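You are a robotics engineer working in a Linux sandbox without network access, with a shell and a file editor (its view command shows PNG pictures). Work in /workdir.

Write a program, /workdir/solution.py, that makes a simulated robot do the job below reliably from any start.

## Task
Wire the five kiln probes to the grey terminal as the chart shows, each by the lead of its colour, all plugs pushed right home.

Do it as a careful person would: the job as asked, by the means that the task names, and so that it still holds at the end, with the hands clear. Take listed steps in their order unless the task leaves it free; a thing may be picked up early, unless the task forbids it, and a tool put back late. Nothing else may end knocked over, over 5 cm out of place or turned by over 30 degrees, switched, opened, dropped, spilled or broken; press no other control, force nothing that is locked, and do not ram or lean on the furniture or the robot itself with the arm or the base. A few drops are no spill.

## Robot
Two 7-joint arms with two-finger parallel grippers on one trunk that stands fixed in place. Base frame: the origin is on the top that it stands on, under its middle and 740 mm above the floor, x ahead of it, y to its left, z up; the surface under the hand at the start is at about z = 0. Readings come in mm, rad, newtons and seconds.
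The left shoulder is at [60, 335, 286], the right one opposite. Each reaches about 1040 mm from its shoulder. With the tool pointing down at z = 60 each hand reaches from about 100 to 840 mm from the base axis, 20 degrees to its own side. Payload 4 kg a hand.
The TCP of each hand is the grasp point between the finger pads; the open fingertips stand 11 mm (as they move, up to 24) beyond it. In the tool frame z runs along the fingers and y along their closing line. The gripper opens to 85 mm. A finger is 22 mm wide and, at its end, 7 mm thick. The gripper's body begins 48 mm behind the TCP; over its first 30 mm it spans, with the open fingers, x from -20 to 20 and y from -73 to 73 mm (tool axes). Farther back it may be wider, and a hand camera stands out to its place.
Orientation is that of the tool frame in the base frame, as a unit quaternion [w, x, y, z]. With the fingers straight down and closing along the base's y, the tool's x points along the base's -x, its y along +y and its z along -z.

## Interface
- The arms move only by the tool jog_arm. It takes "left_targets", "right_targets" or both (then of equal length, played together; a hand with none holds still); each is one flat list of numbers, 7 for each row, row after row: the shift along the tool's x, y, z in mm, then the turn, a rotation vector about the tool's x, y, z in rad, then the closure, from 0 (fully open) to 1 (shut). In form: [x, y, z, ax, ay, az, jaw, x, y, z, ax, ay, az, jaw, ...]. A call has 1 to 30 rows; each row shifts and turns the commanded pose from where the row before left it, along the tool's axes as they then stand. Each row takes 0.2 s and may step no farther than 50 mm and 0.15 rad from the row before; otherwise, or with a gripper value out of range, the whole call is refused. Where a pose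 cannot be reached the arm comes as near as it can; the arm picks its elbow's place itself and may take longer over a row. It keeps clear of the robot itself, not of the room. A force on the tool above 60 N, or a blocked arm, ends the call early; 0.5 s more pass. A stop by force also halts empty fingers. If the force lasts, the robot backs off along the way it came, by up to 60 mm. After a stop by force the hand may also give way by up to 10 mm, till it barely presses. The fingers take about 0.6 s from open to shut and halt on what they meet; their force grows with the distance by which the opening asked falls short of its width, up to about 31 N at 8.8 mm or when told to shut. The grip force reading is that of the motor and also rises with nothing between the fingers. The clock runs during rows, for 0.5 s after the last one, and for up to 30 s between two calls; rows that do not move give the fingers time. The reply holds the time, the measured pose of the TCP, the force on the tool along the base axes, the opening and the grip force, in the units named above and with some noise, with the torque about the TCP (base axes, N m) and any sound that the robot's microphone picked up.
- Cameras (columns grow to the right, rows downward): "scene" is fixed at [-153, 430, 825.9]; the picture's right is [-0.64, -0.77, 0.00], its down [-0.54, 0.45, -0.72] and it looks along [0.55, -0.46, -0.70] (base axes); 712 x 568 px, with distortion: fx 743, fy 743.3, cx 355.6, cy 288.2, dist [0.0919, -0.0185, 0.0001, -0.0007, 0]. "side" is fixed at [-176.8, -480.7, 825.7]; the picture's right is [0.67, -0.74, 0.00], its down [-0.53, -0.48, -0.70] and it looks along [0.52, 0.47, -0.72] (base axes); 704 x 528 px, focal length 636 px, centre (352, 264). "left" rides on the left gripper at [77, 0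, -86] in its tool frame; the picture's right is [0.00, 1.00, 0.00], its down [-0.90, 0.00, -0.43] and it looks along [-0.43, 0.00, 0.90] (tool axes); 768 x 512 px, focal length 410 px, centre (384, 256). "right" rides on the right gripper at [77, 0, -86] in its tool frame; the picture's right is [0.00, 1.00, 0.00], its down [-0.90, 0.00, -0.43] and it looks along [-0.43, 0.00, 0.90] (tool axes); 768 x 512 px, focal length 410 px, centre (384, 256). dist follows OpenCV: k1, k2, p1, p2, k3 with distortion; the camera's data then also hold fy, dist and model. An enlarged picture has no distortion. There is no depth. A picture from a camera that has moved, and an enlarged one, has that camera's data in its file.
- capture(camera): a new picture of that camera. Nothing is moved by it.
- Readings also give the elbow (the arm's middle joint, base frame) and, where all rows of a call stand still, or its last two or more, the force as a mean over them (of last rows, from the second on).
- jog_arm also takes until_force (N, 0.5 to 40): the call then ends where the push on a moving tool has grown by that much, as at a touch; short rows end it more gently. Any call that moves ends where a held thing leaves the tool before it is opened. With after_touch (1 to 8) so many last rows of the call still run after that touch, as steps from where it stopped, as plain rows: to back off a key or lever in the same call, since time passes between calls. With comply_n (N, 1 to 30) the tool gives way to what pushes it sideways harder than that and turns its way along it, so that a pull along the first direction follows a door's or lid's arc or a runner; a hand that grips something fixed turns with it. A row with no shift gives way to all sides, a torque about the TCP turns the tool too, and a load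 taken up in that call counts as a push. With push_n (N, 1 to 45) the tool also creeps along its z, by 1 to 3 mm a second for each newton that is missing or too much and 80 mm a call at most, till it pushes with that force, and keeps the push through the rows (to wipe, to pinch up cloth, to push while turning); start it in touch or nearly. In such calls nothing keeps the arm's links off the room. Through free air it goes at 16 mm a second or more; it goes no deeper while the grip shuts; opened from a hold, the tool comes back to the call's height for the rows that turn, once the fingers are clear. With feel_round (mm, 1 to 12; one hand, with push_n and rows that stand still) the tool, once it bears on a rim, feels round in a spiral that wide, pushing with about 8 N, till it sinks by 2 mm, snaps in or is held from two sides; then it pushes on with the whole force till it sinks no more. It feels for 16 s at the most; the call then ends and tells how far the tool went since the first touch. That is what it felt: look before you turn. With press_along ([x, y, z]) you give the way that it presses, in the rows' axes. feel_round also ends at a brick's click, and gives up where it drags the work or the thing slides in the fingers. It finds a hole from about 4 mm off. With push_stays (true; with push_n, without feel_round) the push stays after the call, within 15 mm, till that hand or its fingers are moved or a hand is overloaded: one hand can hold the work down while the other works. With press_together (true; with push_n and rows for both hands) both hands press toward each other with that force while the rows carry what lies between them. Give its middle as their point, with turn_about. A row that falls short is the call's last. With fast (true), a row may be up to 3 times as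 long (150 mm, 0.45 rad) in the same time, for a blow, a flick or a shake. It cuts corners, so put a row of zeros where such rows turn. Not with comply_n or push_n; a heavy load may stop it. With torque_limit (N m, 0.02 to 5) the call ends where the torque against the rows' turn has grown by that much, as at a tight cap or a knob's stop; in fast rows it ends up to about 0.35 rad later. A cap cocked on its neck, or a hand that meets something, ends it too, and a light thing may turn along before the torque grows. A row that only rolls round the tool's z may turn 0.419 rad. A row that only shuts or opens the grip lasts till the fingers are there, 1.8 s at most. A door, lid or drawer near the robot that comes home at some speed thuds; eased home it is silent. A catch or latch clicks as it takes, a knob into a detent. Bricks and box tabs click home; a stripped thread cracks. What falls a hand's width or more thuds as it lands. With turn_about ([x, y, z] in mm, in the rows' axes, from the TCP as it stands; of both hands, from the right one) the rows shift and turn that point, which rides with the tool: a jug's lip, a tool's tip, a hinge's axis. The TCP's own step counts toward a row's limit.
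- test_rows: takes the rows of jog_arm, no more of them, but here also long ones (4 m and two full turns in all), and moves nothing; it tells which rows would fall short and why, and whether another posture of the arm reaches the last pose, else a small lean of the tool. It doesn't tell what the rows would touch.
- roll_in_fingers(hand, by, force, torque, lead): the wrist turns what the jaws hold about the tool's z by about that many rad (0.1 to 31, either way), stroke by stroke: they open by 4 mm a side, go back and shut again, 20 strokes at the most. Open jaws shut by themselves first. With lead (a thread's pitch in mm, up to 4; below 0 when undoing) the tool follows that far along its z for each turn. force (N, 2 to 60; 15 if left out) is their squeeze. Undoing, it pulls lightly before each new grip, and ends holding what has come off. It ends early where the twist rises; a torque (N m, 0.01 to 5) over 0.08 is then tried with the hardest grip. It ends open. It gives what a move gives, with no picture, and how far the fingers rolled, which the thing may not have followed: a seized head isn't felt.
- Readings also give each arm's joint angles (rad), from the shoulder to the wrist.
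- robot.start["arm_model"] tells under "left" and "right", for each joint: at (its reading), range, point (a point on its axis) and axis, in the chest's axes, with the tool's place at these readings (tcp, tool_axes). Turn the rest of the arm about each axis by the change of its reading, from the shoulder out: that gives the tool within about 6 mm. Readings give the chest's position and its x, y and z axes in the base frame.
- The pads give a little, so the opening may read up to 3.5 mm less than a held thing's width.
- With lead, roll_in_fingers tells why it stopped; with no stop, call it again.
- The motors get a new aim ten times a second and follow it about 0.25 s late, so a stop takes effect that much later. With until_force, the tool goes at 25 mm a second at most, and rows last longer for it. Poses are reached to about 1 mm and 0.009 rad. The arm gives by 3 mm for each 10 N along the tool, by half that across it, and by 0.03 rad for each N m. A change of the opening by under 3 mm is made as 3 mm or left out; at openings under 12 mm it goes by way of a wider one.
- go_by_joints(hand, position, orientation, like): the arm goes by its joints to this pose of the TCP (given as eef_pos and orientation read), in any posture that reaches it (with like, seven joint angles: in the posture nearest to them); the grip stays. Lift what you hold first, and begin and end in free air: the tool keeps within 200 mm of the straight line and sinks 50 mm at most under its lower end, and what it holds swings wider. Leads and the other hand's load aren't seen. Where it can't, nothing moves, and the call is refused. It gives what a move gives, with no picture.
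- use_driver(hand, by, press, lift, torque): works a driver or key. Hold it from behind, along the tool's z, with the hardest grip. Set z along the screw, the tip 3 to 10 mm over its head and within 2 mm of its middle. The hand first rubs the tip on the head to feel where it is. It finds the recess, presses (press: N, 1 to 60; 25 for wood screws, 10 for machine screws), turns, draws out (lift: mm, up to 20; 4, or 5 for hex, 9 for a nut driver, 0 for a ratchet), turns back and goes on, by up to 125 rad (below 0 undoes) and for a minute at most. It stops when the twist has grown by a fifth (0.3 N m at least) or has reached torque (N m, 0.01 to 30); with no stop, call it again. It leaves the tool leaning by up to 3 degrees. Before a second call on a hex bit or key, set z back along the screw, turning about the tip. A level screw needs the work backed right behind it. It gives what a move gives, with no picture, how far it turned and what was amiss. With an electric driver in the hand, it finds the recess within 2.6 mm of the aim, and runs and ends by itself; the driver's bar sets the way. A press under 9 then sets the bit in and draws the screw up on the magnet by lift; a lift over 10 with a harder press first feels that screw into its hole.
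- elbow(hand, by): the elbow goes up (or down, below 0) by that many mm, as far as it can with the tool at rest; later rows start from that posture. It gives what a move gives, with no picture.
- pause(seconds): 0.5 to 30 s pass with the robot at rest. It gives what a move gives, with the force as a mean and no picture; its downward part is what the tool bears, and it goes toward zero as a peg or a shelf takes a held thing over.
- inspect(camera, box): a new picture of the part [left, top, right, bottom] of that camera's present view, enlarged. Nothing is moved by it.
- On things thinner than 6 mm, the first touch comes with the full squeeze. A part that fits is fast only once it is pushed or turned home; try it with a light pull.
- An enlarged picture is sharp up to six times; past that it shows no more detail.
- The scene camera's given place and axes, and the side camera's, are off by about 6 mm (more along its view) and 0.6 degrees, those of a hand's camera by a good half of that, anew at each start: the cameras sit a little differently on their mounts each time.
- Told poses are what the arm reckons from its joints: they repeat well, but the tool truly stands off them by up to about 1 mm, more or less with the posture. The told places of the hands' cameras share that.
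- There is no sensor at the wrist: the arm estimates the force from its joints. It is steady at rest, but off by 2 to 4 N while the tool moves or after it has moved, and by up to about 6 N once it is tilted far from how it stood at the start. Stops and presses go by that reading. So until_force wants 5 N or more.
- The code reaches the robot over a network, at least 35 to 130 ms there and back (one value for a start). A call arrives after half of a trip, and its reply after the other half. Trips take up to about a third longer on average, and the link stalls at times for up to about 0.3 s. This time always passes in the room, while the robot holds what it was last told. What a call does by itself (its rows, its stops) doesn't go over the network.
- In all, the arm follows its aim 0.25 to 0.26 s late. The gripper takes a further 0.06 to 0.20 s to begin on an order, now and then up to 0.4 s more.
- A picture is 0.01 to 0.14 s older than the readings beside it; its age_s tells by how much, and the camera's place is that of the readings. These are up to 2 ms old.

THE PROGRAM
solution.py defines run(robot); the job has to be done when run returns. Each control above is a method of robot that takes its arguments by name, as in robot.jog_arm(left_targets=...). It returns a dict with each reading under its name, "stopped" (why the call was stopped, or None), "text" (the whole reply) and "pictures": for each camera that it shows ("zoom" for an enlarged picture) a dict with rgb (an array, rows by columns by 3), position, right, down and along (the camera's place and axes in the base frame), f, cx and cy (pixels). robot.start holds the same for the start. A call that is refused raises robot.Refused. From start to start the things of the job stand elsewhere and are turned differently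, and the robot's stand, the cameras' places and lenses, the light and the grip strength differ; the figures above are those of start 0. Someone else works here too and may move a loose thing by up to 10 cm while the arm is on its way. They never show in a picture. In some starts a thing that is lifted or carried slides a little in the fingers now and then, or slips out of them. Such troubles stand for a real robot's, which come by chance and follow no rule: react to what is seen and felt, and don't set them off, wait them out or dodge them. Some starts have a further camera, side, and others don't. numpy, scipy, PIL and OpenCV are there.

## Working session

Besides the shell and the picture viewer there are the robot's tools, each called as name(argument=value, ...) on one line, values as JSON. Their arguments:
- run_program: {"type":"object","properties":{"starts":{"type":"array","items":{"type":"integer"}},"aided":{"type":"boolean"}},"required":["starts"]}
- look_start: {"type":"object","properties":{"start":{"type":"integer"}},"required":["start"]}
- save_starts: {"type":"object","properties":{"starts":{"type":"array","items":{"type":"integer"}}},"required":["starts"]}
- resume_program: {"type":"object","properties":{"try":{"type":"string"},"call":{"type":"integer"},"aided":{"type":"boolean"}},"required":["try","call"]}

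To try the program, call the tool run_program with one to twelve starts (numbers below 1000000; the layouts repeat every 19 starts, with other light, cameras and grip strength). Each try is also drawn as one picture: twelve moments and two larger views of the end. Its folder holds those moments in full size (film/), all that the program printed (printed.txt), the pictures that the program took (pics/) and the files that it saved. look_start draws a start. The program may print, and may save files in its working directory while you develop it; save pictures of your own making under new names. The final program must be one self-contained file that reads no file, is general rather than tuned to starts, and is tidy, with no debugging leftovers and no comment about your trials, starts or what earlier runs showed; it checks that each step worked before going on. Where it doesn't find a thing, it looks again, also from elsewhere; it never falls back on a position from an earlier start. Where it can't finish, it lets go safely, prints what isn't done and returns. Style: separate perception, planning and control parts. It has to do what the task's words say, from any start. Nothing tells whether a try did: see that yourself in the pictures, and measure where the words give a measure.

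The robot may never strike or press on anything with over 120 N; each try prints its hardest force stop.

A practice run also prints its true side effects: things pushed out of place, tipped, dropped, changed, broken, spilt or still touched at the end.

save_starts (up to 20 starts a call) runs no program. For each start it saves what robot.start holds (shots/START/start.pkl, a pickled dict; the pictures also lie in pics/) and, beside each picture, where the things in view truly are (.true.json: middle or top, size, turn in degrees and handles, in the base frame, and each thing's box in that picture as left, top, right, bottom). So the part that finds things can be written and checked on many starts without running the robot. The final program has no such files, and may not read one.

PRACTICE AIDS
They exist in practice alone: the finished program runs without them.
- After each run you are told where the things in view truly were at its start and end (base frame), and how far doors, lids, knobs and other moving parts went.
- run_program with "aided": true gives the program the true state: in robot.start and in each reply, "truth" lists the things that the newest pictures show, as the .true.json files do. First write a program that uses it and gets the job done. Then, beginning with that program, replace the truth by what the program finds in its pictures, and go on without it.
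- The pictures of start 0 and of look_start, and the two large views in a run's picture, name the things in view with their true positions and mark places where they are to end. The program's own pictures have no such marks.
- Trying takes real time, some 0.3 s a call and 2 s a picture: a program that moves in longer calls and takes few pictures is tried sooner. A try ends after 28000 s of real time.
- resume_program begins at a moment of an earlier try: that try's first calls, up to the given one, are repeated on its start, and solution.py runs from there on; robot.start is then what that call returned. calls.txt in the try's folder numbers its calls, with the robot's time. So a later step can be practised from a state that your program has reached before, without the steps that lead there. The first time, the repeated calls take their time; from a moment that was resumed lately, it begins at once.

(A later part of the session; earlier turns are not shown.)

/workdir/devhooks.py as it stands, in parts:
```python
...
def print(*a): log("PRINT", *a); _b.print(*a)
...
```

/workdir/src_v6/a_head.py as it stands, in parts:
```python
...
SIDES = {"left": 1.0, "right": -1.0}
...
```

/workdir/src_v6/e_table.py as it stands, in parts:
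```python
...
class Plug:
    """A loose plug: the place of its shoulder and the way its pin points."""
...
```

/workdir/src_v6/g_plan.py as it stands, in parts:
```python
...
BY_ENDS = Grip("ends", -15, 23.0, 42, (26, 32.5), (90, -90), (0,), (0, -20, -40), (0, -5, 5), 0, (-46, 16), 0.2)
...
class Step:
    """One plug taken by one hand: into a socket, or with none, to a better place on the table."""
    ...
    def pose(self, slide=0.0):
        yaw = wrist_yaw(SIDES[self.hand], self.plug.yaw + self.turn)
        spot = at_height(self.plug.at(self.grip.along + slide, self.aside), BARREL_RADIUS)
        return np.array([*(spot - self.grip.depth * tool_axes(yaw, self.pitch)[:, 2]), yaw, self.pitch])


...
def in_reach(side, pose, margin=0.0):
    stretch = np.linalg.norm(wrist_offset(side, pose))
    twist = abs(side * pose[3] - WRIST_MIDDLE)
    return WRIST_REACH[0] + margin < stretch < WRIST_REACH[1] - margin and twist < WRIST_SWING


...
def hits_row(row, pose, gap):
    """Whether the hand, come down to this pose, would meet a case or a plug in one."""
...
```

```bash
cd /workdir && cat t43.py; cat dev.py; cat st.sh; cat ver.py; cat steps.py; ls runs | tail -15; cat devhooks.py
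```

```text
from dev import *
import re
R=sorted(sum((glob.glob(f'runs/{p}_*/log.txt') for p in '013 014 015 016 018 019 024 027'.split()),[]))
C=Counter(); near=[]; cross=[]
for f in R:
    for blk in open(f).read().split('] STEP ')[1:]:
        h=blk.split('\n')[0]; w=h.split(); side=SIDES[w[0]]
        if 'CLOSE none' in blk: continue
        m=re.search(r'pitch (\S+) aside (\S+)',h); pr=re.search(r'another try: (.*)\.',blk)
        if w[2]!='barrel' or '-> None' in h:
            k=(w[2],abs(int(m[1])),abs(int(m[2]))); C[k,'n']+=1; C[k,pr[1][:14] if pr else 'ok']+=1
        best=(1e9,); bad=None
        for l in blk.split('\n'):
            g=re.search(r'jog '+w[0][0]+r' .*?\[(\S+), (\S+), (\S+)\] yaw (\S+) pitch (\S+) .* q \[([^]]*)\]',l)
            if not g: continue
            p=np.array(g.groups()[:5],float); p[3:]=np.radians(p[3:]); q=np.array(g[6].split(),float)
            A=tool_axes(*p[3:]); pts=np.vstack([gripper_points(24),np.arange(-310,-100,30.)[:,None]*UP])@A.T+p[:3]
            d=distance(pts[:,:2],(60,-side*335)).min()
            met=f'{w[0]} hand out' in l and 'would meet' in l
            if met and bad is None: bad=(round(d),p[:3].tolist(),re.search('would meet the (.{9})',l)[1])
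            best=min(best,(round(d),p[:3].tolist()))
            s=np.linalg.norm(wrist_offset(side,p))
            if s<262: near.append((round(s),round(p[2]),q[3],q[5]))
        if best[0]<170 or bad: cross.append((best,bad,f[5:17]))
for k in sorted({k for k,_ in C}): print(k,{b:n for (a,b),n in C.items() if a==k})
print(sorted(near)[:12])
for c in sorted(cross,key=lambda c:c[0][0]): print(c)
import pickle, glob, json, time
import numpy as np, cv2
from mont import mont
exec(''.join(open(f).read() for f in sorted(glob.glob('/workdir/src/[a-y]_*.py'))))
def start_mount(s,h):
    st=pickle.load(open(f'/workdir/shots/{s}/start.pkl','rb'))
    return Mount(st['pictures'][h],np.array(st[h+'_eef_pos']),axes_of(st[h+'_orientation'])),st
def pic(f):
    return list(pickle.load(open(f,'rb'))['pictures'].values())[0]
def bgr(a): return np.clip(a,0,255).astype(np.uint8)[...,::-1].copy()
def load(f):
    d=pickle.load(open(f,'rb')); p=dict(d['pic']); p['rgb']=cv2.imdecode(np.frombuffer(p['png'],np.uint8),1)[...,::-1]
    m=Mount.__new__(Mount); m.__dict__.update(d['mount'])
    v=View(p,m,d['opening']); v.truth=d['truth']; v.hand=d['hand']; v.opening=d['opening']; v.mount=m; v.pic=p
    return v
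def L(run,n): return load(f'/workdir/runs/{run}/p{n:03d}.pkl')

def tplugs(T):
    out=[]
    for t in T:
        if t['name'].endswith('plug'):
            lead=[l for l in T if l['name']==t['name'].replace('plug','lead')]
            c=np.array(t['centre'],float)
            if lead:
                e=min(lead[0]['corners'],key=lambda q:np.linalg.norm(c-q)); d=(c-e)[:2]
            else: d=np.array([0,np.sign(c[1])])
            y=np.radians(t['yaw']+90); d=heading(y)*np.sign(heading(y)@d)
            out.append((t['name'].split()[0],c,d))
    return out
RUNS7=sorted(r.split('/')[-1] for r in glob.glob('/workdir/runs/007_*'))
FACE7=dict(zip(RUNS7,[(460,100),(410,50),(460,-100),(460,0),(460,0),(460,-100),(360,50),(410,-50),(460,50),(460,-100)]))
#!/bin/bash
grep -E "STEP|PRINT|CHECK" runs/$1/log.txt | sed 's/| seen.*//; s/needs another try//; s/turn.*aside [-0-9]*//; s/ risk.*p/ p/; s/^\[ *\([0-9]*\)\.[0-9] *[0-9]*\]/\1/' | cut -c1-110 | awk '{printf "%d %s\n", (/STEP/? n++ : n-1), $0}' | awk -v a=$2 -v b=$3 '$1>=a && $1<=b'
# ver.py : check pasted end states is done by eye; this summarises the logs of a run
import sys,glob,re
for d in sorted(glob.glob(f'runs/{sys.argv[1]}_*')):
    t=open(d+'/log.txt').read()
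    print(d[5:],'steps',t.count(' STEP '),'none',t.count('CLOSE none'),'stops',t.count('tool passed'),re.findall(r'PRINT (.*)',t))
# steps.py RUN first last : top views of the table before each step
import sys,re
from dev import *
run=sys.argv[1]; a,b=int(sys.argv[2]),int(sys.argv[3])
txt=open(f'runs/{run}/log.txt').read().split('\n')
face=[float(l.split('ROW')[1].split()[0]) for l in txt if ' ROW ' in l][0]
pics={}
S=[];recent=[]
for l in txt:
    m=re.search(r"PIC p(\d+) capture \{'camera': '(\w+)'",l)
    if m: recent.append(int(m[1]))
    if ' CLOSE' in l or ' HOLD' in l or ' ROW ' in l: recent=[]
    if ' STEP ' in l: S.append([l,recent[:2],[]]); recent=[]
    elif S and re.search('CLOSE none|PLACE|PRINT',l): S[-1][2].append(l[15:])
ims=[];cell=1.5
for k,(l,ns,ex) in enumerate(S):
    if not a<=k<=b or len(ns)<2: continue
    pts=at_height(mesh((40,-480),(face+20,480),cell),7.5)
    vl,vr=(L(run,n) for n in ns)
    w=(pts[...,1]>0)[...,None]
    im=bgr(np.where(w,vl.sample(pts),vr.sample(pts)))[::-1,::-1].copy()
    P=lambda q:(int((480-q[1])/cell),int((face+20-q[0])/cell))
    m=re.search(r'STEP (\w+) (\w+) (\w+) at \[([^\]]*)\].*-> (\[[^\]]*\]|None) cost (\S+)',l)
    xy=np.array(m[4].split(),float); cv2.circle(im,P(xy),14,(255,0,255),1)
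    to=None
    if m[5]!='None': to=np.array(m[5][1:-1].split(),float)
    for e in ex:
        if e.startswith('PLACE'): to=np.array(re.search(r'\[(.*)\]',e)[1].split(),float)
    if to is not None: cv2.arrowedLine(im,P(xy),P(to),(255,0,255),1,cv2.LINE_AA,tipLength=0.05)
    t=f"{k} t{l[1:7].strip()} {m[1][0]} {m[2]} {m[3]} {m[6]} "+" ".join('none' if 'none' in e else e.split(':')[-1][:22] for e in ex if not e.startswith('PLACE'))
    cv2.putText(im,t,(4,im.shape[0]-6),0,0.5,(0,0,0),3); cv2.putText(im,t,(4,im.shape[0]-6),0,0.5,(255,255,255),1)
    ims.append(im)
mont(ims,3,'view/a.png',1.0); print(len(S),'steps')
023_start190
024_start215
024_start216
024_start218
024_start221
024_start225
024_start226
025_start221
026_start221
027_start212
027_start219
027_start222
027_start240
027_start259
027_start278


# ======================= development hooks =======================
import time as _time, pickle as _pickle, builtins as _b
_log = open("log.txt", "w")
_T0 = _time.time()
_state = {"t": 0.0, "n": 0, "truth": None}
def log(*a):
    _log.write(f"[{_state['t']:6.1f} {_time.time()-_T0:5.0f}] " + " ".join(np.array2string(x, precision=2, suppress_small=True, max_line_width=200) if isinstance(x, np.ndarray) else str(x) for x in a) + "\n"); _log.flush()
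class Spy:
    def __init__(s, robot):
        s._r = robot; s.start = robot.start; s.Refused = robot.Refused; s.calls = 0; s.hands = {}
    def __getattr__(s, name):
        f = getattr(s._r, name)
        def g(**kw):
            try: r = f(**kw)
            except s.Refused as e:
                log("REFUSED", name, e); raise
            s.calls += 1
            if r.get("time_s") is not None: _state["t"] = r["time_s"]
            if r.get("truth") is not None: _state["truth"] = r["truth"]
            if name in ("capture", "inspect"):
                _state["n"] += 1
                p = list(r["pictures"].values())[0]
                h = s.hands.get(kw["camera"])
                d = {k: v for k, v in p.items() if k != "rgb"}
                d["png"] = cv2.imencode(".png", p["rgb"][..., ::-1])[1].tobytes()
                _pickle.dump({"pic": d, "hand": kw["camera"], "truth": r.get("truth"), "mount": h and vars(h.mount), "opening": h and h.opening}, open(f"p{_state['n']:03d}.pkl", "wb"))
                log(f"#{s.calls} PIC p{_state['n']:03d}", name, kw)
            elif name == "test_rows":
                if "fall short" in r["text"] or not _state.setdefault("tr", []):
                    _state.setdefault("tr", []).append(1)
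                if "fall short" in r["text"] or _state["tr"] == [1] and not _state["tr"].append(1): log(f"#{s.calls} test_rows", r["text"][:200].replace("\n", " "))
            else:
                hs = [h for h in ("left", "right") if h + "_targets" in kw or kw.get("hand") == h]
                o = {k: v for k, v in kw.items() if not k.endswith("_targets") and name == "jog_arm"}
                extra = [l for l in r["text"].split("\n") if "heard" in l or "felt" in l or "short" in l]
                for h in hs:
                    ax = axes_of(r[h + "_orientation"]); yaw = bearing(ax[:, 1]) - np.pi / 2
                    log(f"#{s.calls}  ", name[:3], h[0], len(kw.get(h + "_targets", [])) // 7, o or "", r[h + "_eef_pos"], "yaw %.1f pitch %.1f" % (np.degrees(wrap(yaw)), np.degrees(np.arctan2(ax[:2, 2] @ heading(yaw), -ax[2, 2]))), "F", r[h + "_force"], "op", r[h + "_opening"], r[h + "_grasp_force"], "q", np.array(r[h + "_joint angles"]), (r["stopped"] or "")[:60].replace("the force on the tool changed", "force"), [e for e in extra if h in e or "hand" not in e] or "")
            return r
        return g
_hand_init = Hand.__init__
def _init(self, robot, name):
    _hand_init(self, robot, name); robot.hands[name] = self
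Hand.__init__ = _init
def _true_rel(hand, colour=None):
    T = [t for t in (_state["truth"] or []) if t["name"].endswith("plug") and (colour is None or t["name"].startswith(colour))]
    if not T: return ""
    t = min(T, key=lambda t: distance(hand.tcp, t["centre"]))
    return f"TRUE {t['name']} {t['centre']} rel {(hand.axes.T @ (t['centre'] - hand.tcp)).round(1)} tilt {t['tilt']}"
_make = Job.make
def _m(self, step, tables, plugs):
    log("STEP", step.hand, step.plug.colour, step.grip.name, "at", step.plug.xy.round(), "yaw %.0f turn %.0f pitch %.0f aside %.0f" % (*np.degrees([step.plug.yaw, step.turn, step.pitch]), step.aside), "->", step.socket and step.socket.xy.round(), "cost %.2f risk %.2f p%03d" % (step.cost, step.risk, _state["n"]), "| seen", " ".join(f"{p.colour}({p.xy[0]:.0f},{p.xy[1]:.0f},{np.degrees(p.yaw):.0f};{p.score:.1f})" for p in plugs))
    _make(self, step, tables, plugs)
Job.make = _m
_lc = Job.look_closely
def _l(self, hand, step):
    s = _lc(self, hand, step)
    if s: log("CLOSE", s.plug.xy, "yaw %.0f score %.2f" % (np.degrees(s.plug.yaw), s.plug.score), _true_rel(hand, s.plug.colour))
    else: log("CLOSE none", f"p{_state['n']:03d}", " ".join(f"{p.colour}({p.xy[0]:.0f},{p.xy[1]:.0f},{np.degrees(p.yaw):.0f};{p.score:.1f})" for p in self.close_looks[-1].plugs))
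    return s
Job.look_closely = _l
_fh = find_hold
def find_hold(view, expected, mouth):
    h = _fh(view, expected, mouth); log("HOLD %.1f %.1f %.1f sup %.2f prior %.1f %.1f p%03d" % (h.ahead, h.below, np.degrees(h.rise), h.support, expected.ahead, expected.below, _state["n"])); return h
_lu = line_up
def line_up(hand, socket, e):
    m, h = _lu(hand, socket, e); log("MOUTH", m, "was", socket.xy, _true_rel(hand, socket.colour)); return m, h
_ld = lay_down
def lay_down(hand, step, row):
    p = step.plug; log("PLACE", p.xy, "yaw %.0f" % np.degrees(p.yaw)); return _ld(hand, step, row)
_be = barrel_ends
def barrel_ends(view, sockets, face):
    e = _be(view, sockets, face); log("CHECK", f"p{_state['n']:03d}", [(s.colour, float(e.get(s, -1))) for s in sockets]); return e
_ri = Row.__init__
def _r(self, sockets):
    _ri(self, sockets); log("ROW", self.face, [(s.colour, *s.xy.round(1).tolist()) for s in sockets])
Row.__init__ = _r
def print(*a): log("PRINT", *a); _b.print(*a)
_run = run
def run(robot):
    try: _run(Spy(robot))
    except Exception:
        import traceback; log(traceback.format_exc()); raise
```

```bash
cd /workdir && cat src/b_view.py src/e_table.py src/f_held.py
```

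```text
# ---------------------------------------------------------------------------
# Perception: cameras
# ---------------------------------------------------------------------------

def lookup(image, pixels):
    """Bilinear samples of an image at (column, row) places of any array shape."""
    flat = np.asarray(pixels, np.float32).reshape(-1, 2)
    padded = np.pad(flat, ((0, -len(flat) % 1024), (0, 0))).reshape(-1, 1024, 2)
    values = cv2.remap(image, padded, None, cv2.INTER_LINEAR)
    values = values.reshape((-1,) + image.shape[2:])[:len(flat)]
    return values.reshape(np.shape(pixels)[:-1] + image.shape[2:])


# How each lead's red, green and blue compare with those of the table.
TINTS = {"red": (0.96, 0.24, 0.25), "yellow": (1.10, 1.04, 0.37),
         "green": (0.24, 0.74, 0.38), "blue": (0.19, 0.38, 1.03)}


def chroma(tint):
    level = np.mean(tint, axis=-1, keepdims=True)
    return (tint - level) / (level + 0.15)


def colour_shares(tint):
    """How far each pixel has each lead's colour, from 0 to 1, along a new last axis."""
    own = chroma(tint)
    full = chroma(np.array(list(TINTS.values()), np.float32))
    strength = np.linalg.norm(full, axis=-1)
    along = own @ (full.T / strength)
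    alike = along / (np.linalg.norm(own, axis=-1, keepdims=True) + 1e-6)
    shares = ramp(along / strength, 0.25, 0.65) * ramp(alike, 0.8, 0.9)
    shares *= ramp(tint.max(axis=-1, keepdims=True), 0.25, 0.45)
    level = tint.mean(axis=-1)
    shares[..., COLOURS.index("yellow")] *= ramp(level, 0.4, 0.6)
    # Black plastic is very dark, or bluish where it shines. Shadows are warm.
    cool = (tint[..., 2] - tint[..., 0]) / (level + 0.1)
    black = ramp(np.clip(0.55 + 1.5 * cool, 0.25, 0.8) - level, 0, 0.15) * ramp(cool, 0.55, 0.45)
    black *= ramp(shares.max(axis=-1), 0.5, 0)
    return np.concatenate([shares, black[..., None]], axis=-1).astype(np.float32)


class Mount:
    """Where a hand's camera sits on its tool."""

    def __init__(self, picture, tcp, axes):
        self.axes = np.array([picture["right"], picture["down"], picture["along"]]) @ axes
        self.told = (np.asarray(picture["position"]) - tcp) @ axes
        self.error = np.zeros(3)
        self.focal, self.centre = picture["f"], np.array([picture["cx"], picture["cy"]])
        self.size = np.shape(picture["rgb"])[1::-1]

    def box_round(self, points):
        """The part of the camera's view that holds these points of the tool's frame."""
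        local = (points - self.told - self.error) @ self.axes.T
        pixels = local[:, :2] / np.maximum(local[:, 2:], 1.0) * self.focal + self.centre
        low = np.clip(pixels.min(axis=0), 0, np.subtract(self.size, 32))
        high = np.clip(pixels.max(axis=0), low + 32, self.size)
        return [int(round(v)) for v in (*low, *high)]


class View:
    """A hand camera's picture, with the poses of the camera and its tool."""

    def __init__(self, picture, mount, opening):
        self.opening = opening
        self.rgb = np.asarray(picture["rgb"], np.float32)
        self.focal = picture["f"]
        self.centre = np.array([picture["cx"], picture["cy"]]) - 0.5
        self.axes = np.array([picture["right"], picture["down"], picture["along"]])
        self.tool = self.axes.T @ mount.axes
        self.tcp = np.asarray(picture["position"]) - self.tool @ mount.told
        self.origin = self.from_tool(mount.told + mount.error)

    def from_tool(self, points):
        return np.asarray(points) @ self.tool.T + self.tcp

    def project(self, points):
        local = (np.asarray(points) - self.origin) @ self.axes.T
        return local[..., :2] / np.maximum(local[..., 2:], 1.0) * self.focal + self.centre

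    def sample(self, points):
        return lookup(self.rgb, self.project(points))

    def frames(self, points, margin=1.0):
        """Whether the points are in the picture."""
        pixels = self.project(points)
        return ((pixels > margin) & (pixels < np.subtract(self.rgb.shape[1::-1], 1 + margin))).all(axis=-1)

    def shows(self, points):
        """Whether the points are in the picture and clear of the fingers."""
        fingertips = self.project(self.from_tool([PAD_HALF_WIDTH, 0, tip_length(self.opening)]))
        return self.frames(points) & (self.project(points)[..., 1] < fingertips[1])

    def through(self, points, z):
        """Where the lines of sight through the points reach the height z."""
        rays = np.asarray(points) - self.origin
        return self.origin + rays * (z - self.origin[2]) / rays[..., 2:]


class Edges:
    """Rates how well short line pieces, given in the tool's frame, lie on a picture's edges."""

    def __init__(self, view, blur):
        self.view = view
        smooth = cv2.GaussianBlur(np.sqrt(view.rgb + 4), (0, 0), blur)
        self.slopes = [cv2.Sobel(smooth, cv2.CV_32F, *order) * blur / 8 for order in ((1, 0), (0, 1))]

    def ignore(self, point, radius):
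        """Wipes out the edges round a point of the room."""
        size = radius * self.view.focal / distance(point, self.view.origin)
        for slope in self.slopes:
            cv2.circle(slope, np.int32(self.view.project(point)).tolist(), int(size), 0, cv2.FILLED)

    def support(self, starts, ends):
        a, b = (self.view.project(self.view.from_tool(p)) for p in (starts, ends))
        along = (b - a) / distance(a, b)[..., None]
        by_column, by_row = (lookup(slope, (a + b) / 2) for slope in self.slopes)
        crossing = np.linalg.norm(by_row * along[..., :1] - by_column * along[..., 1:], axis=-1)
        running = np.linalg.norm(by_column * along[..., :1] + by_row * along[..., 1:], axis=-1)
        strength = np.maximum(crossing - 0.5 * running, 0)
        return (strength / (strength + 0.6)).mean(axis=-1)


def line_pieces(*lines):
    """Start and end points of the pieces of some polylines."""
    return np.vstack([line[:-1] for line in lines]), np.vstack([line[1:] for line in lines])


def grid(*ranges):
    return np.stack(np.meshgrid(*ranges), axis=-1).reshape(-1, len(ranges))


def ranked(score, trials):
    """The trials, the best first. They are rated a batch at a time, which spares memory."""
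    scores = [score(trials[first:first + 500]) for first in range(0, len(trials), 500)]
    return trials[np.argsort(-np.concatenate([[], *scores]))]


def climb(score, start, steps):
    """The nearest maximum of a score and its value."""
    simplex = np.vstack([start, start + np.diag(steps)])
    best = optimize.minimize(lambda p: -score(p), start, method="Nelder-Mead",
                             options={"initial_simplex": simplex, "xatol": 0.01, "fatol": 1e-5})
    return best.x, -best.fun


def mount_error(views):
    """How far a camera truly is from its assumed place, by the outline of the open pads."""
    lines = []
    for side in SIDES.values():
        inner, outer = side * FULL_OPENING / 2, side * (FULL_OPENING / 2 + PAD_THICKNESS)
        corners = [(PAD_HALF_WIDTH, outer, -8), (PAD_HALF_WIDTH, outer, 0), (PAD_HALF_WIDTH, inner, 0),
                   (-PAD_HALF_WIDTH, inner, 0), (-PAD_HALF_WIDTH, inner, -30)]
        lines += [np.linspace(a, b, 9) + OPEN_PAD_END * UP for a, b in zip(corners, corners[1:])]
    starts, ends = line_pieces(*lines)

    def rating(all_edges, errors):
        return sum(edges.support(starts - errors[..., None, :], ends - errors[..., None, :]) for edges in all_edges)

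    rough, sharp = ([Edges(view, blur) for view in views] for blur in (2.0, 1.0))
    trials = grid(*[np.arange(-12, 12.1, 0.8)] * 3)
    return climb(partial(rating, sharp), ranked(partial(rating, rough), trials)[0], [0.4] * 3)[0]


# ---------------------------------------------------------------------------
# Perception: leads on the table
# ---------------------------------------------------------------------------

@dataclass(eq=False)
class Plug:
    """A loose plug: the place of its shoulder and the way its pin points."""
    colour: str
    xy: np.ndarray
    yaw: float
    score: float = 0.0
    table: "TableMap" = None

    def at(self, along, aside=0.0):
        return self.xy + along * heading(self.yaw) + aside * across(self.yaw)

    @property
    def middle(self):
        return self.at(-BARREL_LENGTH / 2)

    def spine(self):
        """Points along the plug and the raised start of its cable, and its radius at each."""
        along = np.arange(-BARREL_LENGTH - 25, PIN_LENGTH, 3.0)
        on_barrel = (along > 3 - BARREL_LENGTH) & (along < -3)
        return self.at(along[:, None]), np.where(on_barrel, BARREL_RADIUS, PIN_RADIUS)

    def cover(self, first, last):
        """How surely another cable lies across a stretch of the plug, from 0 to 1."""
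        slant = 12
        along = np.arange(first - slant, last + slant)
        lines = self.at(along[:, None], np.array([-11.0, -2.0, 0.0, 2.0, 11.0])[:, None, None])
        worst = 0.0
        for colour in set(COLOURS) - {self.colour}:
            share = self.table.read(self.table.shares[colour], lines)
            crossing = share[1:-1].mean(axis=0)
            if colour == "black":  # A plug has dark parts and a shadow too, but not on both its sides.
                crossing = np.minimum(crossing, ndimage.maximum_filter1d(share[[0, -1]], 2 * slant + 1).min(axis=0))
            worst = max(worst, ndimage.uniform_filter1d(crossing, 3)[slant:-slant].max())
        return float(worst)


class TableMap:
    """A part of the table from above, with the share of each lead's colour in each cell."""

    def __init__(self, view, low, high, cell, hides=None, level=BARREL_RADIUS):
        self.low, self.middle, self.cell = np.array(low, float), np.add(low, high) / 2, cell
        points = at_height(mesh(low, high, cell), level)
        seen = view.shows(points) & ~(hides(view, points) if hides else np.False_)
        rgb = view.sample(points)
        self.seen = seen.astype(np.float32)
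        tint = rgb / self.bare_table(rgb, seen)
        self.shade = np.where(seen, tint.mean(axis=-1), 0.4).astype(np.float32)
        shares = colour_shares(tint)
        shares[..., -1] = np.maximum(shares[..., -1], self.black_lines(tint, shares[..., :-1].max(axis=-1)))
        shares *= self.seen[..., None]
        self.shares = dict(zip(COLOURS, np.moveaxis(shares, -1, 0).copy()))
        self.clutter = shares.max(axis=-1)

    def bare_table(self, rgb, seen):
        """The colour that the table would have in each cell with nothing on it."""
        stride = int(round(5 / self.cell))
        coarse, known = rgb[::stride, ::stride], seen[::stride, ::stride]
        if known.sum() < 100:
            return np.full(3, 255, np.float32)
        usual = np.median(coarse[known], axis=0)
        coarse = np.where(known[..., None], coarse, usual).astype(np.uint8)
        local = cv2.blur(cv2.medianBlur(coarse, 15).astype(np.float32), (5, 5))
        return np.maximum(cv2.resize(local, rgb.shape[1::-1]), 0.4 * usual)

    def black_lines(self, tint, coloured):
        """The share of thin black cable, which blurs to a colourless line that is darker than both its sides."""
        def disc(width):
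            return cv2.getStructuringElement(cv2.MORPH_ELLIPSE, (int(width / self.cell) | 1,) * 2)

        smooth = cv2.GaussianBlur(tint, (0, 0), 0.6 / self.cell)
        sides = cv2.morphologyEx(smooth, cv2.MORPH_CLOSE, disc(9))
        dip = 1 - smooth / np.maximum(sides, 0.5)
        least, most = dip.min(axis=-1), dip.max(axis=-1)
        share = ramp(least, 0.2, 0.4) * ramp(least / (most + 1e-6), 0.7, 0.8) * ramp(sides.mean(axis=-1), 0.45, 0.55)
        return share * ramp(cv2.dilate(coloured, disc(4)), 0.5, 0.0)

    def read(self, layer, points):
        return lookup(layer, ((points - self.low) / self.cell)[..., ::-1])

    @property
    def plugs(self):
        return [replace(plug, table=self) for plug in self.sightings]

    @cached_property
    def sightings(self):
        """The plugs on the map, but for faint black ones that are only the pin or the shadow of another."""
        found = [plug for colour in COLOURS for plug in self.plugs_of(colour)]
        return [plug for plug in found if plug.colour != "black" or plug.score > 0.7
                or all(distance(plug.middle, other.spine()[0]).min() > 16 for other in found
                       if other.score > plug.score)]

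    def plugs_of(self, colour):
        share = self.shares[colour]
        bulk = cv2.GaussianBlur(share, (0, 0), 4.5 / self.cell)
        peaks = np.argwhere((bulk > 0.55) & (bulk == cv2.dilate(bulk, np.ones((int(12 / self.cell),) * 2))))
        peaks = sorted(peaks, key=lambda peak: -bulk[tuple(peak)])[:8]
        return distinct([self.fit_plug(colour, self.low + self.cell * peak) for peak in peaks])

    def fit_plug(self, colour, near):
        """The plug whose barrel best covers the patch of colour at that place."""
        half = BARREL_LENGTH / 2
        barrel = rectangle(1 - half, half - 1, -6.5, 6.5, 2.0)
        outline = rectangle(-half - 5, half + 5, 5.0, 11.0, 2.0)
        flank = outline[(np.abs(outline) > (half + 1, 8.5)).any(axis=1)]

        def cover(part, pose, layer=self.shares[colour]):
            return self.read(layer, place(part, pose[..., :2], pose[..., 2])).mean(axis=-1)

        def fit(pose):
            return cover(barrel, pose) - (cover(flank, pose) + cover(-flank, pose)) / 2

        trials = grid(*[np.arange(-9, 9.1, 3)] * 2, np.radians(np.arange(0, 180, 12))) + (*near, 0)
        pose, _ = climb(fit, ranked(fit, trials)[0], [1.5, 1.5, 0.1])
        ahead, behind = (self.cable_towards(colour, pose[:2], pose[2] + turn) for turn in (0, np.pi))
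        yaw = wrap(pose[2] + (np.pi if ahead > behind else 0))
        score = cover(barrel, pose) - max(cover(flank, pose), cover(-flank, pose))
        score *= min(1.0, 0.4 + 2 * abs(ahead - behind)) * cover(np.vstack([flank, -flank]), pose, self.seen) ** 2
        return Plug(colour, pose[:2] + half * heading(yaw), yaw, float(score))

    def stretches(self, colour):
        """Straight pieces of that colour's cable, each given as a plug lying there, both ways round."""
        share = self.shares[colour]
        cells = np.argwhere(cv2.GaussianBlur(share, (0, 0), 1.5 / self.cell) > 0.45) * self.cell + self.low
        line = rectangle(-18, 18, -1, 1, 2.0)
        asides, yaws = grid(np.arange(-4, 4.1, 1.0), np.radians(np.arange(0, 180, 5))).T
        found = []
        for near in cells[np.unique(cells // 25, axis=0, return_index=True)[1]]:
            middles = near + asides[:, None] * across(yaws).T
            on, left, right = (self.read(share, place(line + (0, shift), middles, yaws)).mean(axis=-1)
                               for shift in (0, 7, -7))
            scores = on - np.maximum(left, right)
            best = np.argmax(scores)
            if scores[best] > 0.6:
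                found += [Plug(colour, middles[best] + BARREL_LENGTH / 2 * heading(yaw), yaw, scores[best], self)
                          for yaw in (yaws[best], yaws[best] - np.pi)]
        return found

    def cable_towards(self, colour, middle, yaw):
        """How well a sleeve and a cable of that colour leave a barrel in that direction."""
        sleeve = place(rectangle(19, 25, -1, 1), middle, yaw)
        lengths = np.arange(20.0, 76.0, 2.5)
        slants, bends = grid(np.linspace(-0.2, 0.2, 9), np.linspace(-0.008, 0.008, 9)).T[..., None]
        aside = slants * lengths + bends * np.maximum(lengths - 25, 0) ** 2
        lines = middle + lengths[:, None] * heading(yaw) + aside[..., None] * across(yaw)
        on, left, right = (self.read(self.shares[colour], lines + shift * across(yaw)) for shift in (0, 8, -8))
        fit = on - np.maximum(left, right)
        if colour != "black":
            return fit.mean(axis=-1).max() + self.read(self.shares[colour], sleeve).mean()
        # A pin may pass for black, but it is never as dark as the sleeve.
        return fit[:, lengths > 34].mean(axis=-1).max() - 3 * self.read(self.shade, sleeve).mean()


def barrel_ends(view, sockets, face):
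    """For each socket with a barrel of its colour before it, how far before the face that barrel ends."""
    barrel, behind = rectangle(1, 17, -6, 6), rectangle(-6, -1, 5, 7)
    trials = grid(np.arange(-60, -20, 0.5), np.arange(-10, 10.1, 1.0))
    ends = {}
    for socket in sockets:
        mouth = np.array([face, socket.xy[1]])
        table = TableMap(view, mouth - (130, 100), mouth + (-1, 100), 0.5, level=SOCKET_HEIGHT)
        inside, left, right = (table.read(table.shares[socket.colour], trials[:, None] + part + mouth).mean(axis=-1)
                               for part in (barrel, behind, behind * (1, -1)))
        score = inside - (left + right) / 2
        if score.max() > 0.4:
            ends[socket] = -trials[np.argmax(score), 0]
    return ends


def distinct(plugs):
    """The plugs, the surest first, with each one named once."""
    kept = []
    for plug in sorted(plugs, key=lambda plug: -plug.score):
        if plug.score > 0.35 and all(distance(plug.middle, other.middle) > 14 for other in kept):
            kept.append(plug)
    return kept


def loose_plugs(tables, close_looks, row):
    """Of each colour as many plugs as sockets are empty. A close look overrules the maps near its middle."""
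    seen = [plug for table in tables for plug in table.plugs]
    for table in close_looks:
        seen = [plug for plug in seen if distance(plug.middle, table.middle) > 30]
        seen += [plug for plug in table.plugs if distance(plug.middle, table.middle) <= 30]
    plugs = []
    for colour in COLOURS:
        plugs += distinct(plug for plug in seen if plug.colour == colour)[:len(row.empty(colour))]
    return plugs


# ---------------------------------------------------------------------------
# Perception: the plug in the hand
# ---------------------------------------------------------------------------

@dataclass
class Hold:
    """How a plug sits in the pads: its shoulder ahead of the TCP, its axis below it, and its pin's rise."""
    ahead: float
    below: float
    rise: float = 0.0
    support: float = 0.0


def held_points(holds, points):
    """The tool-frame places of points given along, beside and above a held plug's shoulder."""
    ahead, below, rise = np.moveaxis(holds, -1, 0)
    shoulder = np.stack([ahead * np.cos(rise), ahead * np.sin(rise) - below], axis=-1)
    forward, upward = np.moveaxis(place(points[:, ::2], shoulder, rise), -1, 0)
    return np.stack([-forward, np.broadcast_to(points[:, 1], forward.shape), -upward], axis=-1)


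def plug_outline():
    """Pieces of the edges that a held plug shows to the camera behind it."""
    def arc(along, radius, first, last, count=9):
        turns = np.radians(np.linspace(first, last, count))
        return np.stack([along + 0 * turns, radius * np.sin(turns), radius * np.cos(turns)], axis=-1)

    tip = PIN_LENGTH - PIN_RADIUS
    turns = np.radians(np.linspace(-80, 80, 11))
    nose = np.stack([0.7 * np.cos(turns), np.sin(turns), 0.7 * np.cos(turns)], axis=-1) * PIN_RADIUS + (tip, 0, 0)
    rear, neck = -BARREL_LENGTH, -BARREL_LENGTH - SLEEVE_LENGTH
    lines = [nose, arc(0, BARREL_RADIUS, -60, 60, 13), arc(rear, BARREL_RADIUS, -135, 135, 19)]
    for side in SIDES.values():
        lines.append(np.linspace((9, side * PIN_RADIUS, 0), (tip, side * PIN_RADIUS, 0), 5))
        lines.append(np.linspace((rear - 4, side * 3.6, 0), (neck, side * 3.0, 0), 4))
    return line_pieces(*lines)


def find_hold(view, expected, mouth):
    """Fits the plug's outline to an enlarged picture of the pads and the socket's mouth before them."""
    starts, ends = plug_outline()
    usual = np.array([expected.ahead, expected.below, expected.rise])

    def rating(edges, holds):
        change = holds - usual
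        change[..., 1] -= expected.ahead * np.minimum(holds[..., 2], 0)  # A plug that lay nose down had its back up.
        strain = ((change / (8, 2.2, 0.3)) ** 2).sum(axis=-1)
        return edges.support(held_points(holds, starts), held_points(holds, ends)) - 0.05 * np.sqrt(strain + 0.1)

    rough, sharp = Edges(view, 3.0), Edges(view, 1.5)
    for edges in (rough, sharp):  # The mouth's rim looks much like the pin's nose.
        edges.ignore(at_height(mouth, SOCKET_HEIGHT), 2 * PIN_RADIUS)
    trials = usual + grid(np.arange(-14, 12.1, 0.5), np.arange(-5, 5.1, 1.0), np.radians(np.arange(-15, 30.1, 1.5)))
    seeds = ranked(partial(rating, rough), trials)[:40:8]
    best, support = max((climb(partial(rating, sharp), seed, [0.4, 0.4, 0.01]) for seed in seeds),
                        key=lambda result: result[1])
    return Hold(*best, support)
```

```bash
cd /workdir && ./st.sh 027_start259 0 12; python3 steps.py 027_start259 0 8
```

```text
0 22 STEP left red ends at [239. 210.] yaw 88  -> None cost 0.35 p011 
1 43 STEP left black ends at [308. 363.] yaw 93  -> None cost 0.06 p014 
2 51 STEP right black ends at [306. 362.] yaw 94  -> None cost 0.94 p017 
2 59 PRINT The black plug : the arm didn't get there.
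3 64 STEP left yellow pin at [242. -85.] yaw -87  -> None cost 1.01 p019 
4 86 STEP right red ends at [ 243. -346.] yaw -125  -> None cost 1.09 p022 
5 108 STEP left black ends at [ 342. -168.] yaw -91  -> None cost 1.10 p025 
5 123 PRINT The black plug : it slipped out of the fingers.
6 131 STEP right green ends at [ 212. -228.] yaw -85  -> None cost 2.44 p028 
7 153 STEP left green ends at [233. 301.] yaw 102  -> None cost 1.08 p031 
8 177 STEP left yellow ends at [308. 192.] yaw 106  -> None cost 0.68 p034 
9 200 STEP left yellow barrel at [228. 118.] yaw 137  -> [360. 325.] cost 2.03 p037 
10 230 STEP left green barrel at [241.  64.] yaw -151  -> None cost 2.56 p041 
11 260 STEP right yellow barrel at [125. -86.] yaw -104  -> [360.  49.] cost -0.82 p044 
12 318 STEP right green barrel at [226. 123.] yaw -131  -> [360. 250.] cost -0.82 p048 
28 steps
```

View /workdir/view/a.png

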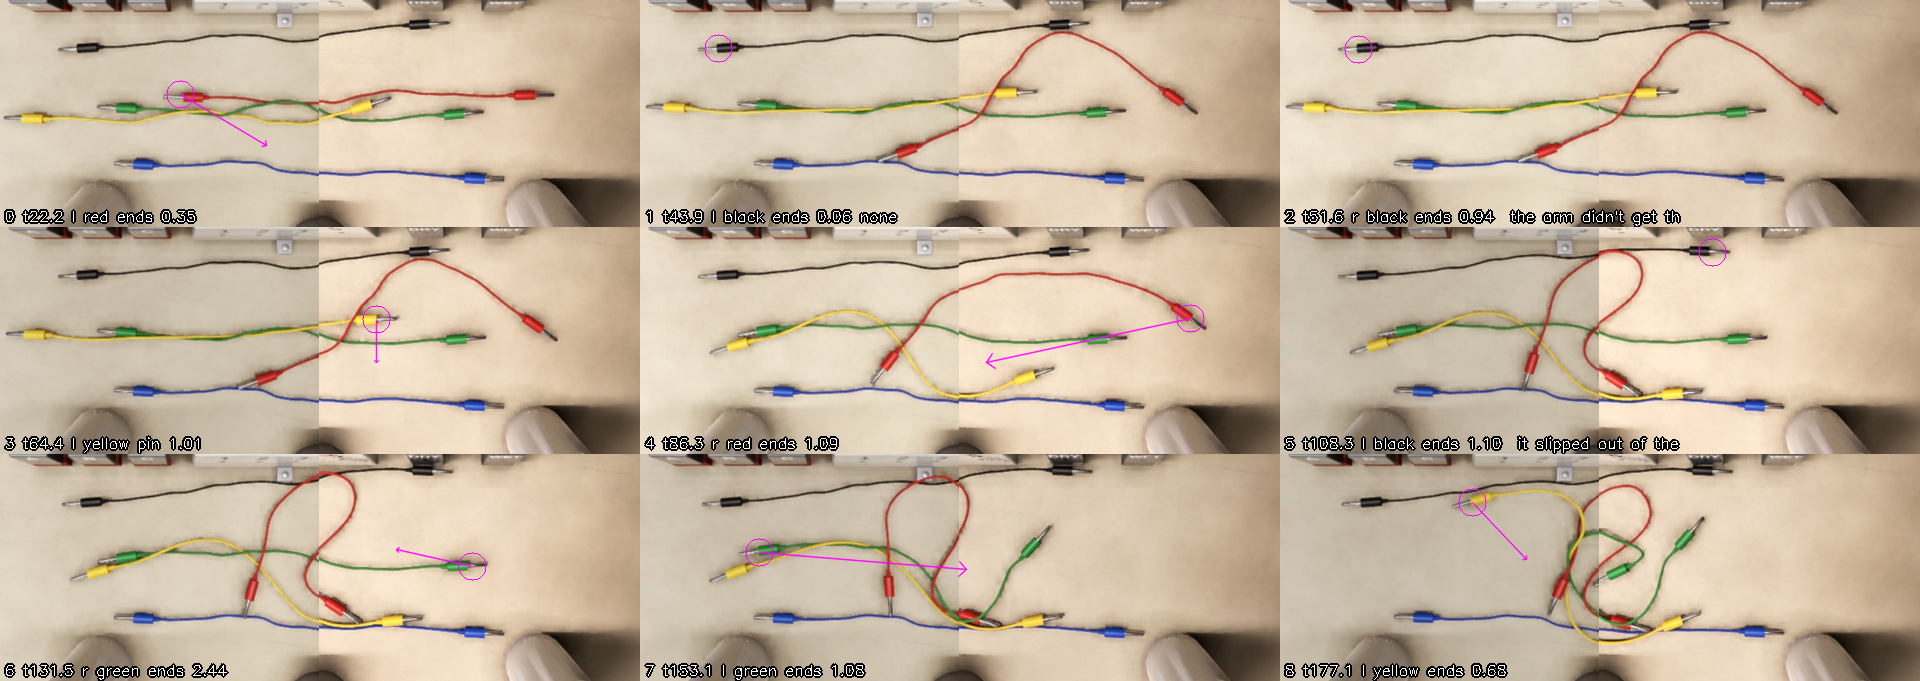

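```bash
cd /workdir && cat src/c_sockets.py | sed -n 1,60p; cat > t44.py <<'E'
from dev import *
class R: 
    face=360; ends=(-300,430)
    def filled(s,c=None): return []
row=R()
for (x,y,yaw) in [(306,362,94),(310,362,94),(300,362,94),(320,362,94),(330,340,90),(342,-168,-91),(347,-168,-91),(351,-168,-91)]:
    p=Plug('black',np.array([x,y],float),np.radians(yaw))
    out=[]
    for hand in SIDES:
      for turn in (90,-90):
        for pitch in (0,-10,-20,-30,-40,-50):
          ok=[]
          for aside in (0,-5,5,-10,10):
            s=Step(hand,p,BY_ENDS,np.radians(turn),np.radians(pitch),aside); pose=s.pose()
            if in_reach(SIDES[hand],pose) and not hits_row(row,pose,BY_ENDS.gap): ok.append(aside)
          if ok: out.append((hand[0],turn,pitch,ok))
    print((x,y,yaw),out)
E
python3 t44.py
```

```text
# ---------------------------------------------------------------------------
# Perception: sockets and their labels
# ---------------------------------------------------------------------------

@dataclass(eq=False)
class Socket:
    """A socket in a face that looks at the robot. The chart gives it a colour."""
    xy: np.ndarray
    label: np.ndarray
    on_terminal: bool
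    colour: str = ""
    tried: bool = False
    filled: bool = False
    strained: bool = False


def socket_contrast(view, places):
    """How much darker a socket-sized spot on an upright face is than all round it."""
    blur = max(0.5, 0.5 * view.focal / distance(view.origin, places.reshape(-1, 3).mean(axis=0)))
    shade = np.log(cv2.GaussianBlur(view.rgb.mean(axis=2), (0, 0), blur) + 12)
    turns = np.linspace(0, 2 * np.pi, 8, endpoint=False)
    circle = np.stack([0 * turns, np.cos(turns), np.sin(turns)], axis=-1)
    inside = np.mean([lookup(shade, view.project(places + 2.0 * step)) for step in circle], axis=0)
    outside = np.min([lookup(shade, view.project(places + 6.0 * step)) for step in circle], axis=0)
    return np.where(view.frames(places, margin=12 * blur), outside - inside, 0.0)


def socket_level(low, high, cell):
    return at_height(mesh(low, high, cell), SOCKET_HEIGHT)


def find_terminal(view):
    """The middle one of five evenly spaced sockets in a row, or None."""
    places = socket_level((260, -450), (620, 450), 1.0)
    contrast = socket_contrast(view, places)
    nearby = ndimage.maximum_filter(contrast, size=(7, 5))
    weakest = np.min([np.roll(nearby, int(k * SOCKET_PITCH), axis=1) for k in range(-2, 3)], axis=0)
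    score = np.minimum(contrast, weakest) + 0.1 * contrast
    best = np.unravel_index(np.argmax(score), score.shape)
    return places[best][:2] if score[best] > 0.45 else None


def socket_spots(view, low, high):
    """The centre and the contrast of each socket-like spot in a stretch of the faces."""
    places = socket_level(low, high, 0.5)
    contrast = socket_contrast(view, places)
    spots = []
    for peak in np.argwhere((contrast > 0.25) & (contrast == ndimage.maximum_filter(contrast, size=81))):
        best = contrast[tuple(peak)]
        core = (contrast > 0.7 * best) & (distance(places, places[tuple(peak)]) < 5)
        spots.append((places[core][:, :2].mean(axis=0), float(best)))
    return spots


def find_sockets(view, terminal, low, high):
    """The labelled sockets in a stretch of the row that the terminal stands in."""
    sockets = []
    for xy, contrast in socket_spots(view, (terminal[0] - 12, low), (terminal[0] + 12, high)):
        on_terminal = abs(xy[1] - terminal[1]) < 2.5 * SOCKET_PITCH
        height, aside = np.moveaxis(mesh((-31.5, -22.5), (-8.0, 22.5), 0.25), -1, 0)
(306, 362, 94) [('l', 90, 0, [-10]), ('l', -90, 0, [-10]), ('l', -90, -10, [0, -5, 5, -10, 10]), ('l', -90, -20, [5, 10]), ('r', 90, -10, [0, -5, 5, -10, 10]), ('r', 90, -20, [0, -5, 5, -10, 10]), ('r', 90, -30, [0, -5, 5, -10, 10]), ('r', 90, -40, [0, -5, 5, -10, 10]), ('r', 90, -50, [0, -5, 5, -10, 10])]
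(310, 362, 94) [('l', 90, 0, [-5, -10]), ('l', -90, 0, [-5, -10]), ('l', -90, -10, [0, -5, 5, 10]), ('l', -90, -20, [10]), ('r', 90, -10, [0, -5, 5, -10, 10]), ('r', 90, -20, [0, -5, 5, -10, 10]), ('r', 90, -30, [0, -5, 5, -10, 10]), ('r', 90, -40, [0, -5, 5, -10, 10]), ('r', 90, -50, [0, -5, 5, -10, 10])]
(300, 362, 94) [('l', -90, -10, [0, -5, 5, -10, 10]), ('l', -90, -20, [0, 5, 10]), ('r', 90, -10, [0, -5, 5, -10, 10]), ('r', 90, -20, [0, -5, 5, -10, 10]), ('r', 90, -30, [0, -5, 5, -10, 10]), ('r', 90, -40, [0, -5, 5, -10, 10]), ('r', 90, -50, [0, -5, 5, -10, 10])]
(320, 362, 94) [('l', 90, 0, [0, -5, 5, -10]), ('l', -90, 0, [0, -5, 5, -10]), ('l', -90, -10, [5, 10]), ('r', 90, -10, [0, -5, 5, -10, 10]), ('r', 90, -20, [0, -5, 5, -10, 10]), ('r', 90, -30, [0, -5, 5, -10, 10]), ('r', 90, -40, [0, -5, 5, -10, 10]), ('r', 90, -50, [0, -5, 5, -10, 10])]
(330, 340, 90) [('l', 90, 0, [0, -5, 5, 10]), ('l', -90, 0, [0, -5, 5, 10]), ('l', -90, -10, [10]), ('r', 90, 0, [5, 10]), ('r', 90, -10, [0, -5, 5, -10, 10]), ('r', 90, -20, [0, -5, 5, -10, 10]), ('r', 90, -30, [0, -5, 5, -10, 10]), ('r', 90, -40, [0, -5, 5, -10, 10]), ('r', 90, -50, [0, -5, 5, -10, 10]), ('r', -90, 0, [5, 10])]
(342, -168, -91) [('l', 90, 0, [-10]), ('l', -90, 0, [-10]), ('l', -90, -10, [0, -5, -10]), ('l', -90, -20, [0, -5, -10]), ('l', -90, -30, [0, -5, 5, -10]), ('l', -90, -40, [0, -5, 5, -10]), ('l', -90, -50, [0, -5, 5, -10]), ('r', 90, 0, [-10]), ('r', -90, 0, [-10]), ('r', -90, -10, [0, -5, -10])]
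(347, -168, -91) [('l', -90, -10, [-5, -10]), ('l', -90, -20, [-5, -10]), ('l', -90, -30, [0, -5, -10]), ('l', -90, -40, [0, -5, -10]), ('l', -90, -50, [0, -5, -10]), ('r', -90, -10, [-5, -10])]
(351, -168, -91) [('l', -90, -10, [-10]), ('l', -90, -20, [-5, -10]), ('l', -90, -30, [-5, -10]), ('l', -90, -40, [-5, -10]), ('l', -90, -50, [-5, -10]), ('r', -90, -10, [-10])]
```

```bash
cd /workdir && python3 t43.py | tail -n +12 | cut -c1-150 | awk 'NR<=75'
```

```text
((36, [114.5, -274.4, 39.9]), (36, [114.5, -274.4, 39.9], "robot's b"), '027_start259')
((41, [143.9, 313.2, 128.9]), None, '018_start22/')
((49, [152.6, 217.1, 122.8]), (50, [152.7, 216.1, 120.8], 'other arm'), '016_start21/')
((52, [146.9, 295.1, 26.8]), None, '014_start117')
((52, [115.3, -255.1, 129.3]), None, '027_start278')
((53, [155.1, 217.7, 125.1]), (53, [155.1, 217.7, 125.1], 'other arm'), '016_start21/')
((54, [188.2, -253.6, 34.8]), None, '013_start38/')
((54, [154.7, 304.2, 129.7]), None, '016_start22/')
((54, [186.6, 295.1, 128.3]), None, '027_start219')
((54, [157.0, -244.5, 125.9]), None, '027_start278')
((56, [93.6, 174.9, 23.9]), None, '013_start41/')
((56, [185.3, -253.4, 48.1]), None, '016_start19/')
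((56, [185.9, -252.8, 137.4]), (56, [185.9, -252.8, 137.4], 'other arm'), '024_start216')
((56, [132.4, -188.5, 128.9]), None, '024_start221')
((56, [147.3, 290.2, 26.8]), None, '027_start212')
((56, [121.3, -218.2, 132.1]), (57, [122.3, -218.1, 195.4], 'other arm'), '027_start240')
((56, [66.9, -173.6, 130.4]), (56, [67.8, -173.4, 130.6], 'other arm'), '027_start259')
((59, [121.8, -251.9, 127.8]), None, '014_start126')
((60, [95.2, 172.2, 129.5]), None, '016_start32/')
((60, [154.1, -242.6, 40.3]), (61, [154.4, -242.3, 38.3], 'other arm'), '027_start278')
((61, [225.4, -316.9, 130.6]), None, '027_start219')
((65, [184.6, 273.8, 129.2]), None, '013_start50/')
((66, [221.0, -269.5, 48.2]), None, '019_start192')
((66, [142.7, 220.0, 128.4]), None, '024_start225')
((67, [221.3, -268.8, 48.9]), None, '013_start40/')
((67, [196.7, -306.6, 50.4]), None, '027_start278')
((67, [196.7, -320.5, 153.4]), (67, [196.7, -320.5, 153.4], 'other arm'), '027_start278')
((67, [193.0, -319.5, 32.3]), None, '027_start278')
((70, [195.2, -312.3, 126.3]), None, '027_start278')
((75, [199.6, -300.9, 129.2]), None, '027_start278')
((77, [172.6, -246.5, 130.7]), None, '027_start278')
((78, [148.3, -204.3, 130.4]), None, '018_start22/')
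((79, [160.2, -218.0, 45.1]), None, '014_start126')
((79, [153.8, 182.8, 128.8]), None, '019_start198')
((81, [200.5, 281.9, 34.5]), None, '013_start41/')
((81, [181.6, 247.8, 27.4]), None, '018_start22/')
((81, [198.8, -282.6, 124.6]), None, '027_start278')
((82, [168.9, 286.2, 128.6]), None, '016_start21/')
((83, [139.3, -161.8, 128.2]), None, '014_start127')
((83, [146.4, -201.8, 130.2]), None, '016_start22/')
((84, [102.7, 189.5, 45.5]), None, '016_start21/')
((86, [174.3, 284.8, 26.7]), None, '016_start21/')
((86, [146.3, -198.7, 130.6]), None, '027_start212')
((87, [149.0, -200.1, 129.0]), None, '014_start117')
((90, [147.8, -199.6, 34.3]), None, '013_start41/')
((91, [225.6, 352.0, 131.4]), None, '013_start50/')
((91, [149.7, 178.0, 130.3]), None, '016_start22/')
((92, [222.7, 221.8, 129.2]), None, '013_start63/')
((92, [208.9, -205.2, 34.4]), None, '018_start21/')
((96, [249.7, -268.3, 48.3]), None, '019_start191')
((98, [225.0, -216.2, 32.6]), None, '013_start65/')
((98, [229.5, -250.5, 129.3]), None, '018_start27/')
((99, [164.1, -195.8, 129.1]), None, '027_start219')
((100, [198.9, -199.6, 131.4]), None, '018_start23/')
((101, [182.8, -209.0, 47.8]), None, '014_start118')
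((104, [265.5, 328.4, 137.0]), (104, [265.5, 328.4, 137.0], 'other arm'), '027_start259')
((104, [263.6, 328.2, 140.7]), (104, [263.6, 328.2, 140.7], 'other arm'), '027_start278')
((105, [266.0, 328.9, 137.4]), (105, [266.0, 328.9, 137.4], 'other arm'), '013_start50/')
((109, [268.3, 324.8, 140.5]), (109, [268.4, 324.9, 139.8], 'other arm'), '027_start240')
((110, [178.4, 246.4, 129.7]), None, '018_start22/')
((112, [127.3, 125.3, 130.5]), None, '013_start50/')
((112, [249.8, 275.5, 130.3]), None, '027_start240')
((113, [240.5, -218.2, 129.6]), None, '014_start125')
((114, [250.7, 317.9, 130.8]), None, '013_start50/')
((115, [131.2, 154.4, 40.8]), None, '016_start19/')
((115, [86.8, -114.2, 26.5]), None, '027_start259')
((117, [206.2, -165.3, 130.0]), None, '016_start32/')
((120, [193.4, 151.1, 48.8]), None, '016_start27/')
((121, [149.4, -159.7, 33.7]), None, '018_start32/')
((121, [197.3, -242.4, 132.1]), None, '027_start259')
((122, [140.7, 151.5, 129.5]), None, '013_start41/')
((122, [221.4, 171.7, 129.7]), None, '018_start22/')
((123, [209.5, -160.4, 288.8]), None, '016_start32/')
((123, [188.0, -228.4, 130.8]), None, '027_start259')
((123, [186.7, -227.0, 130.1]), None, '027_start259')
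```

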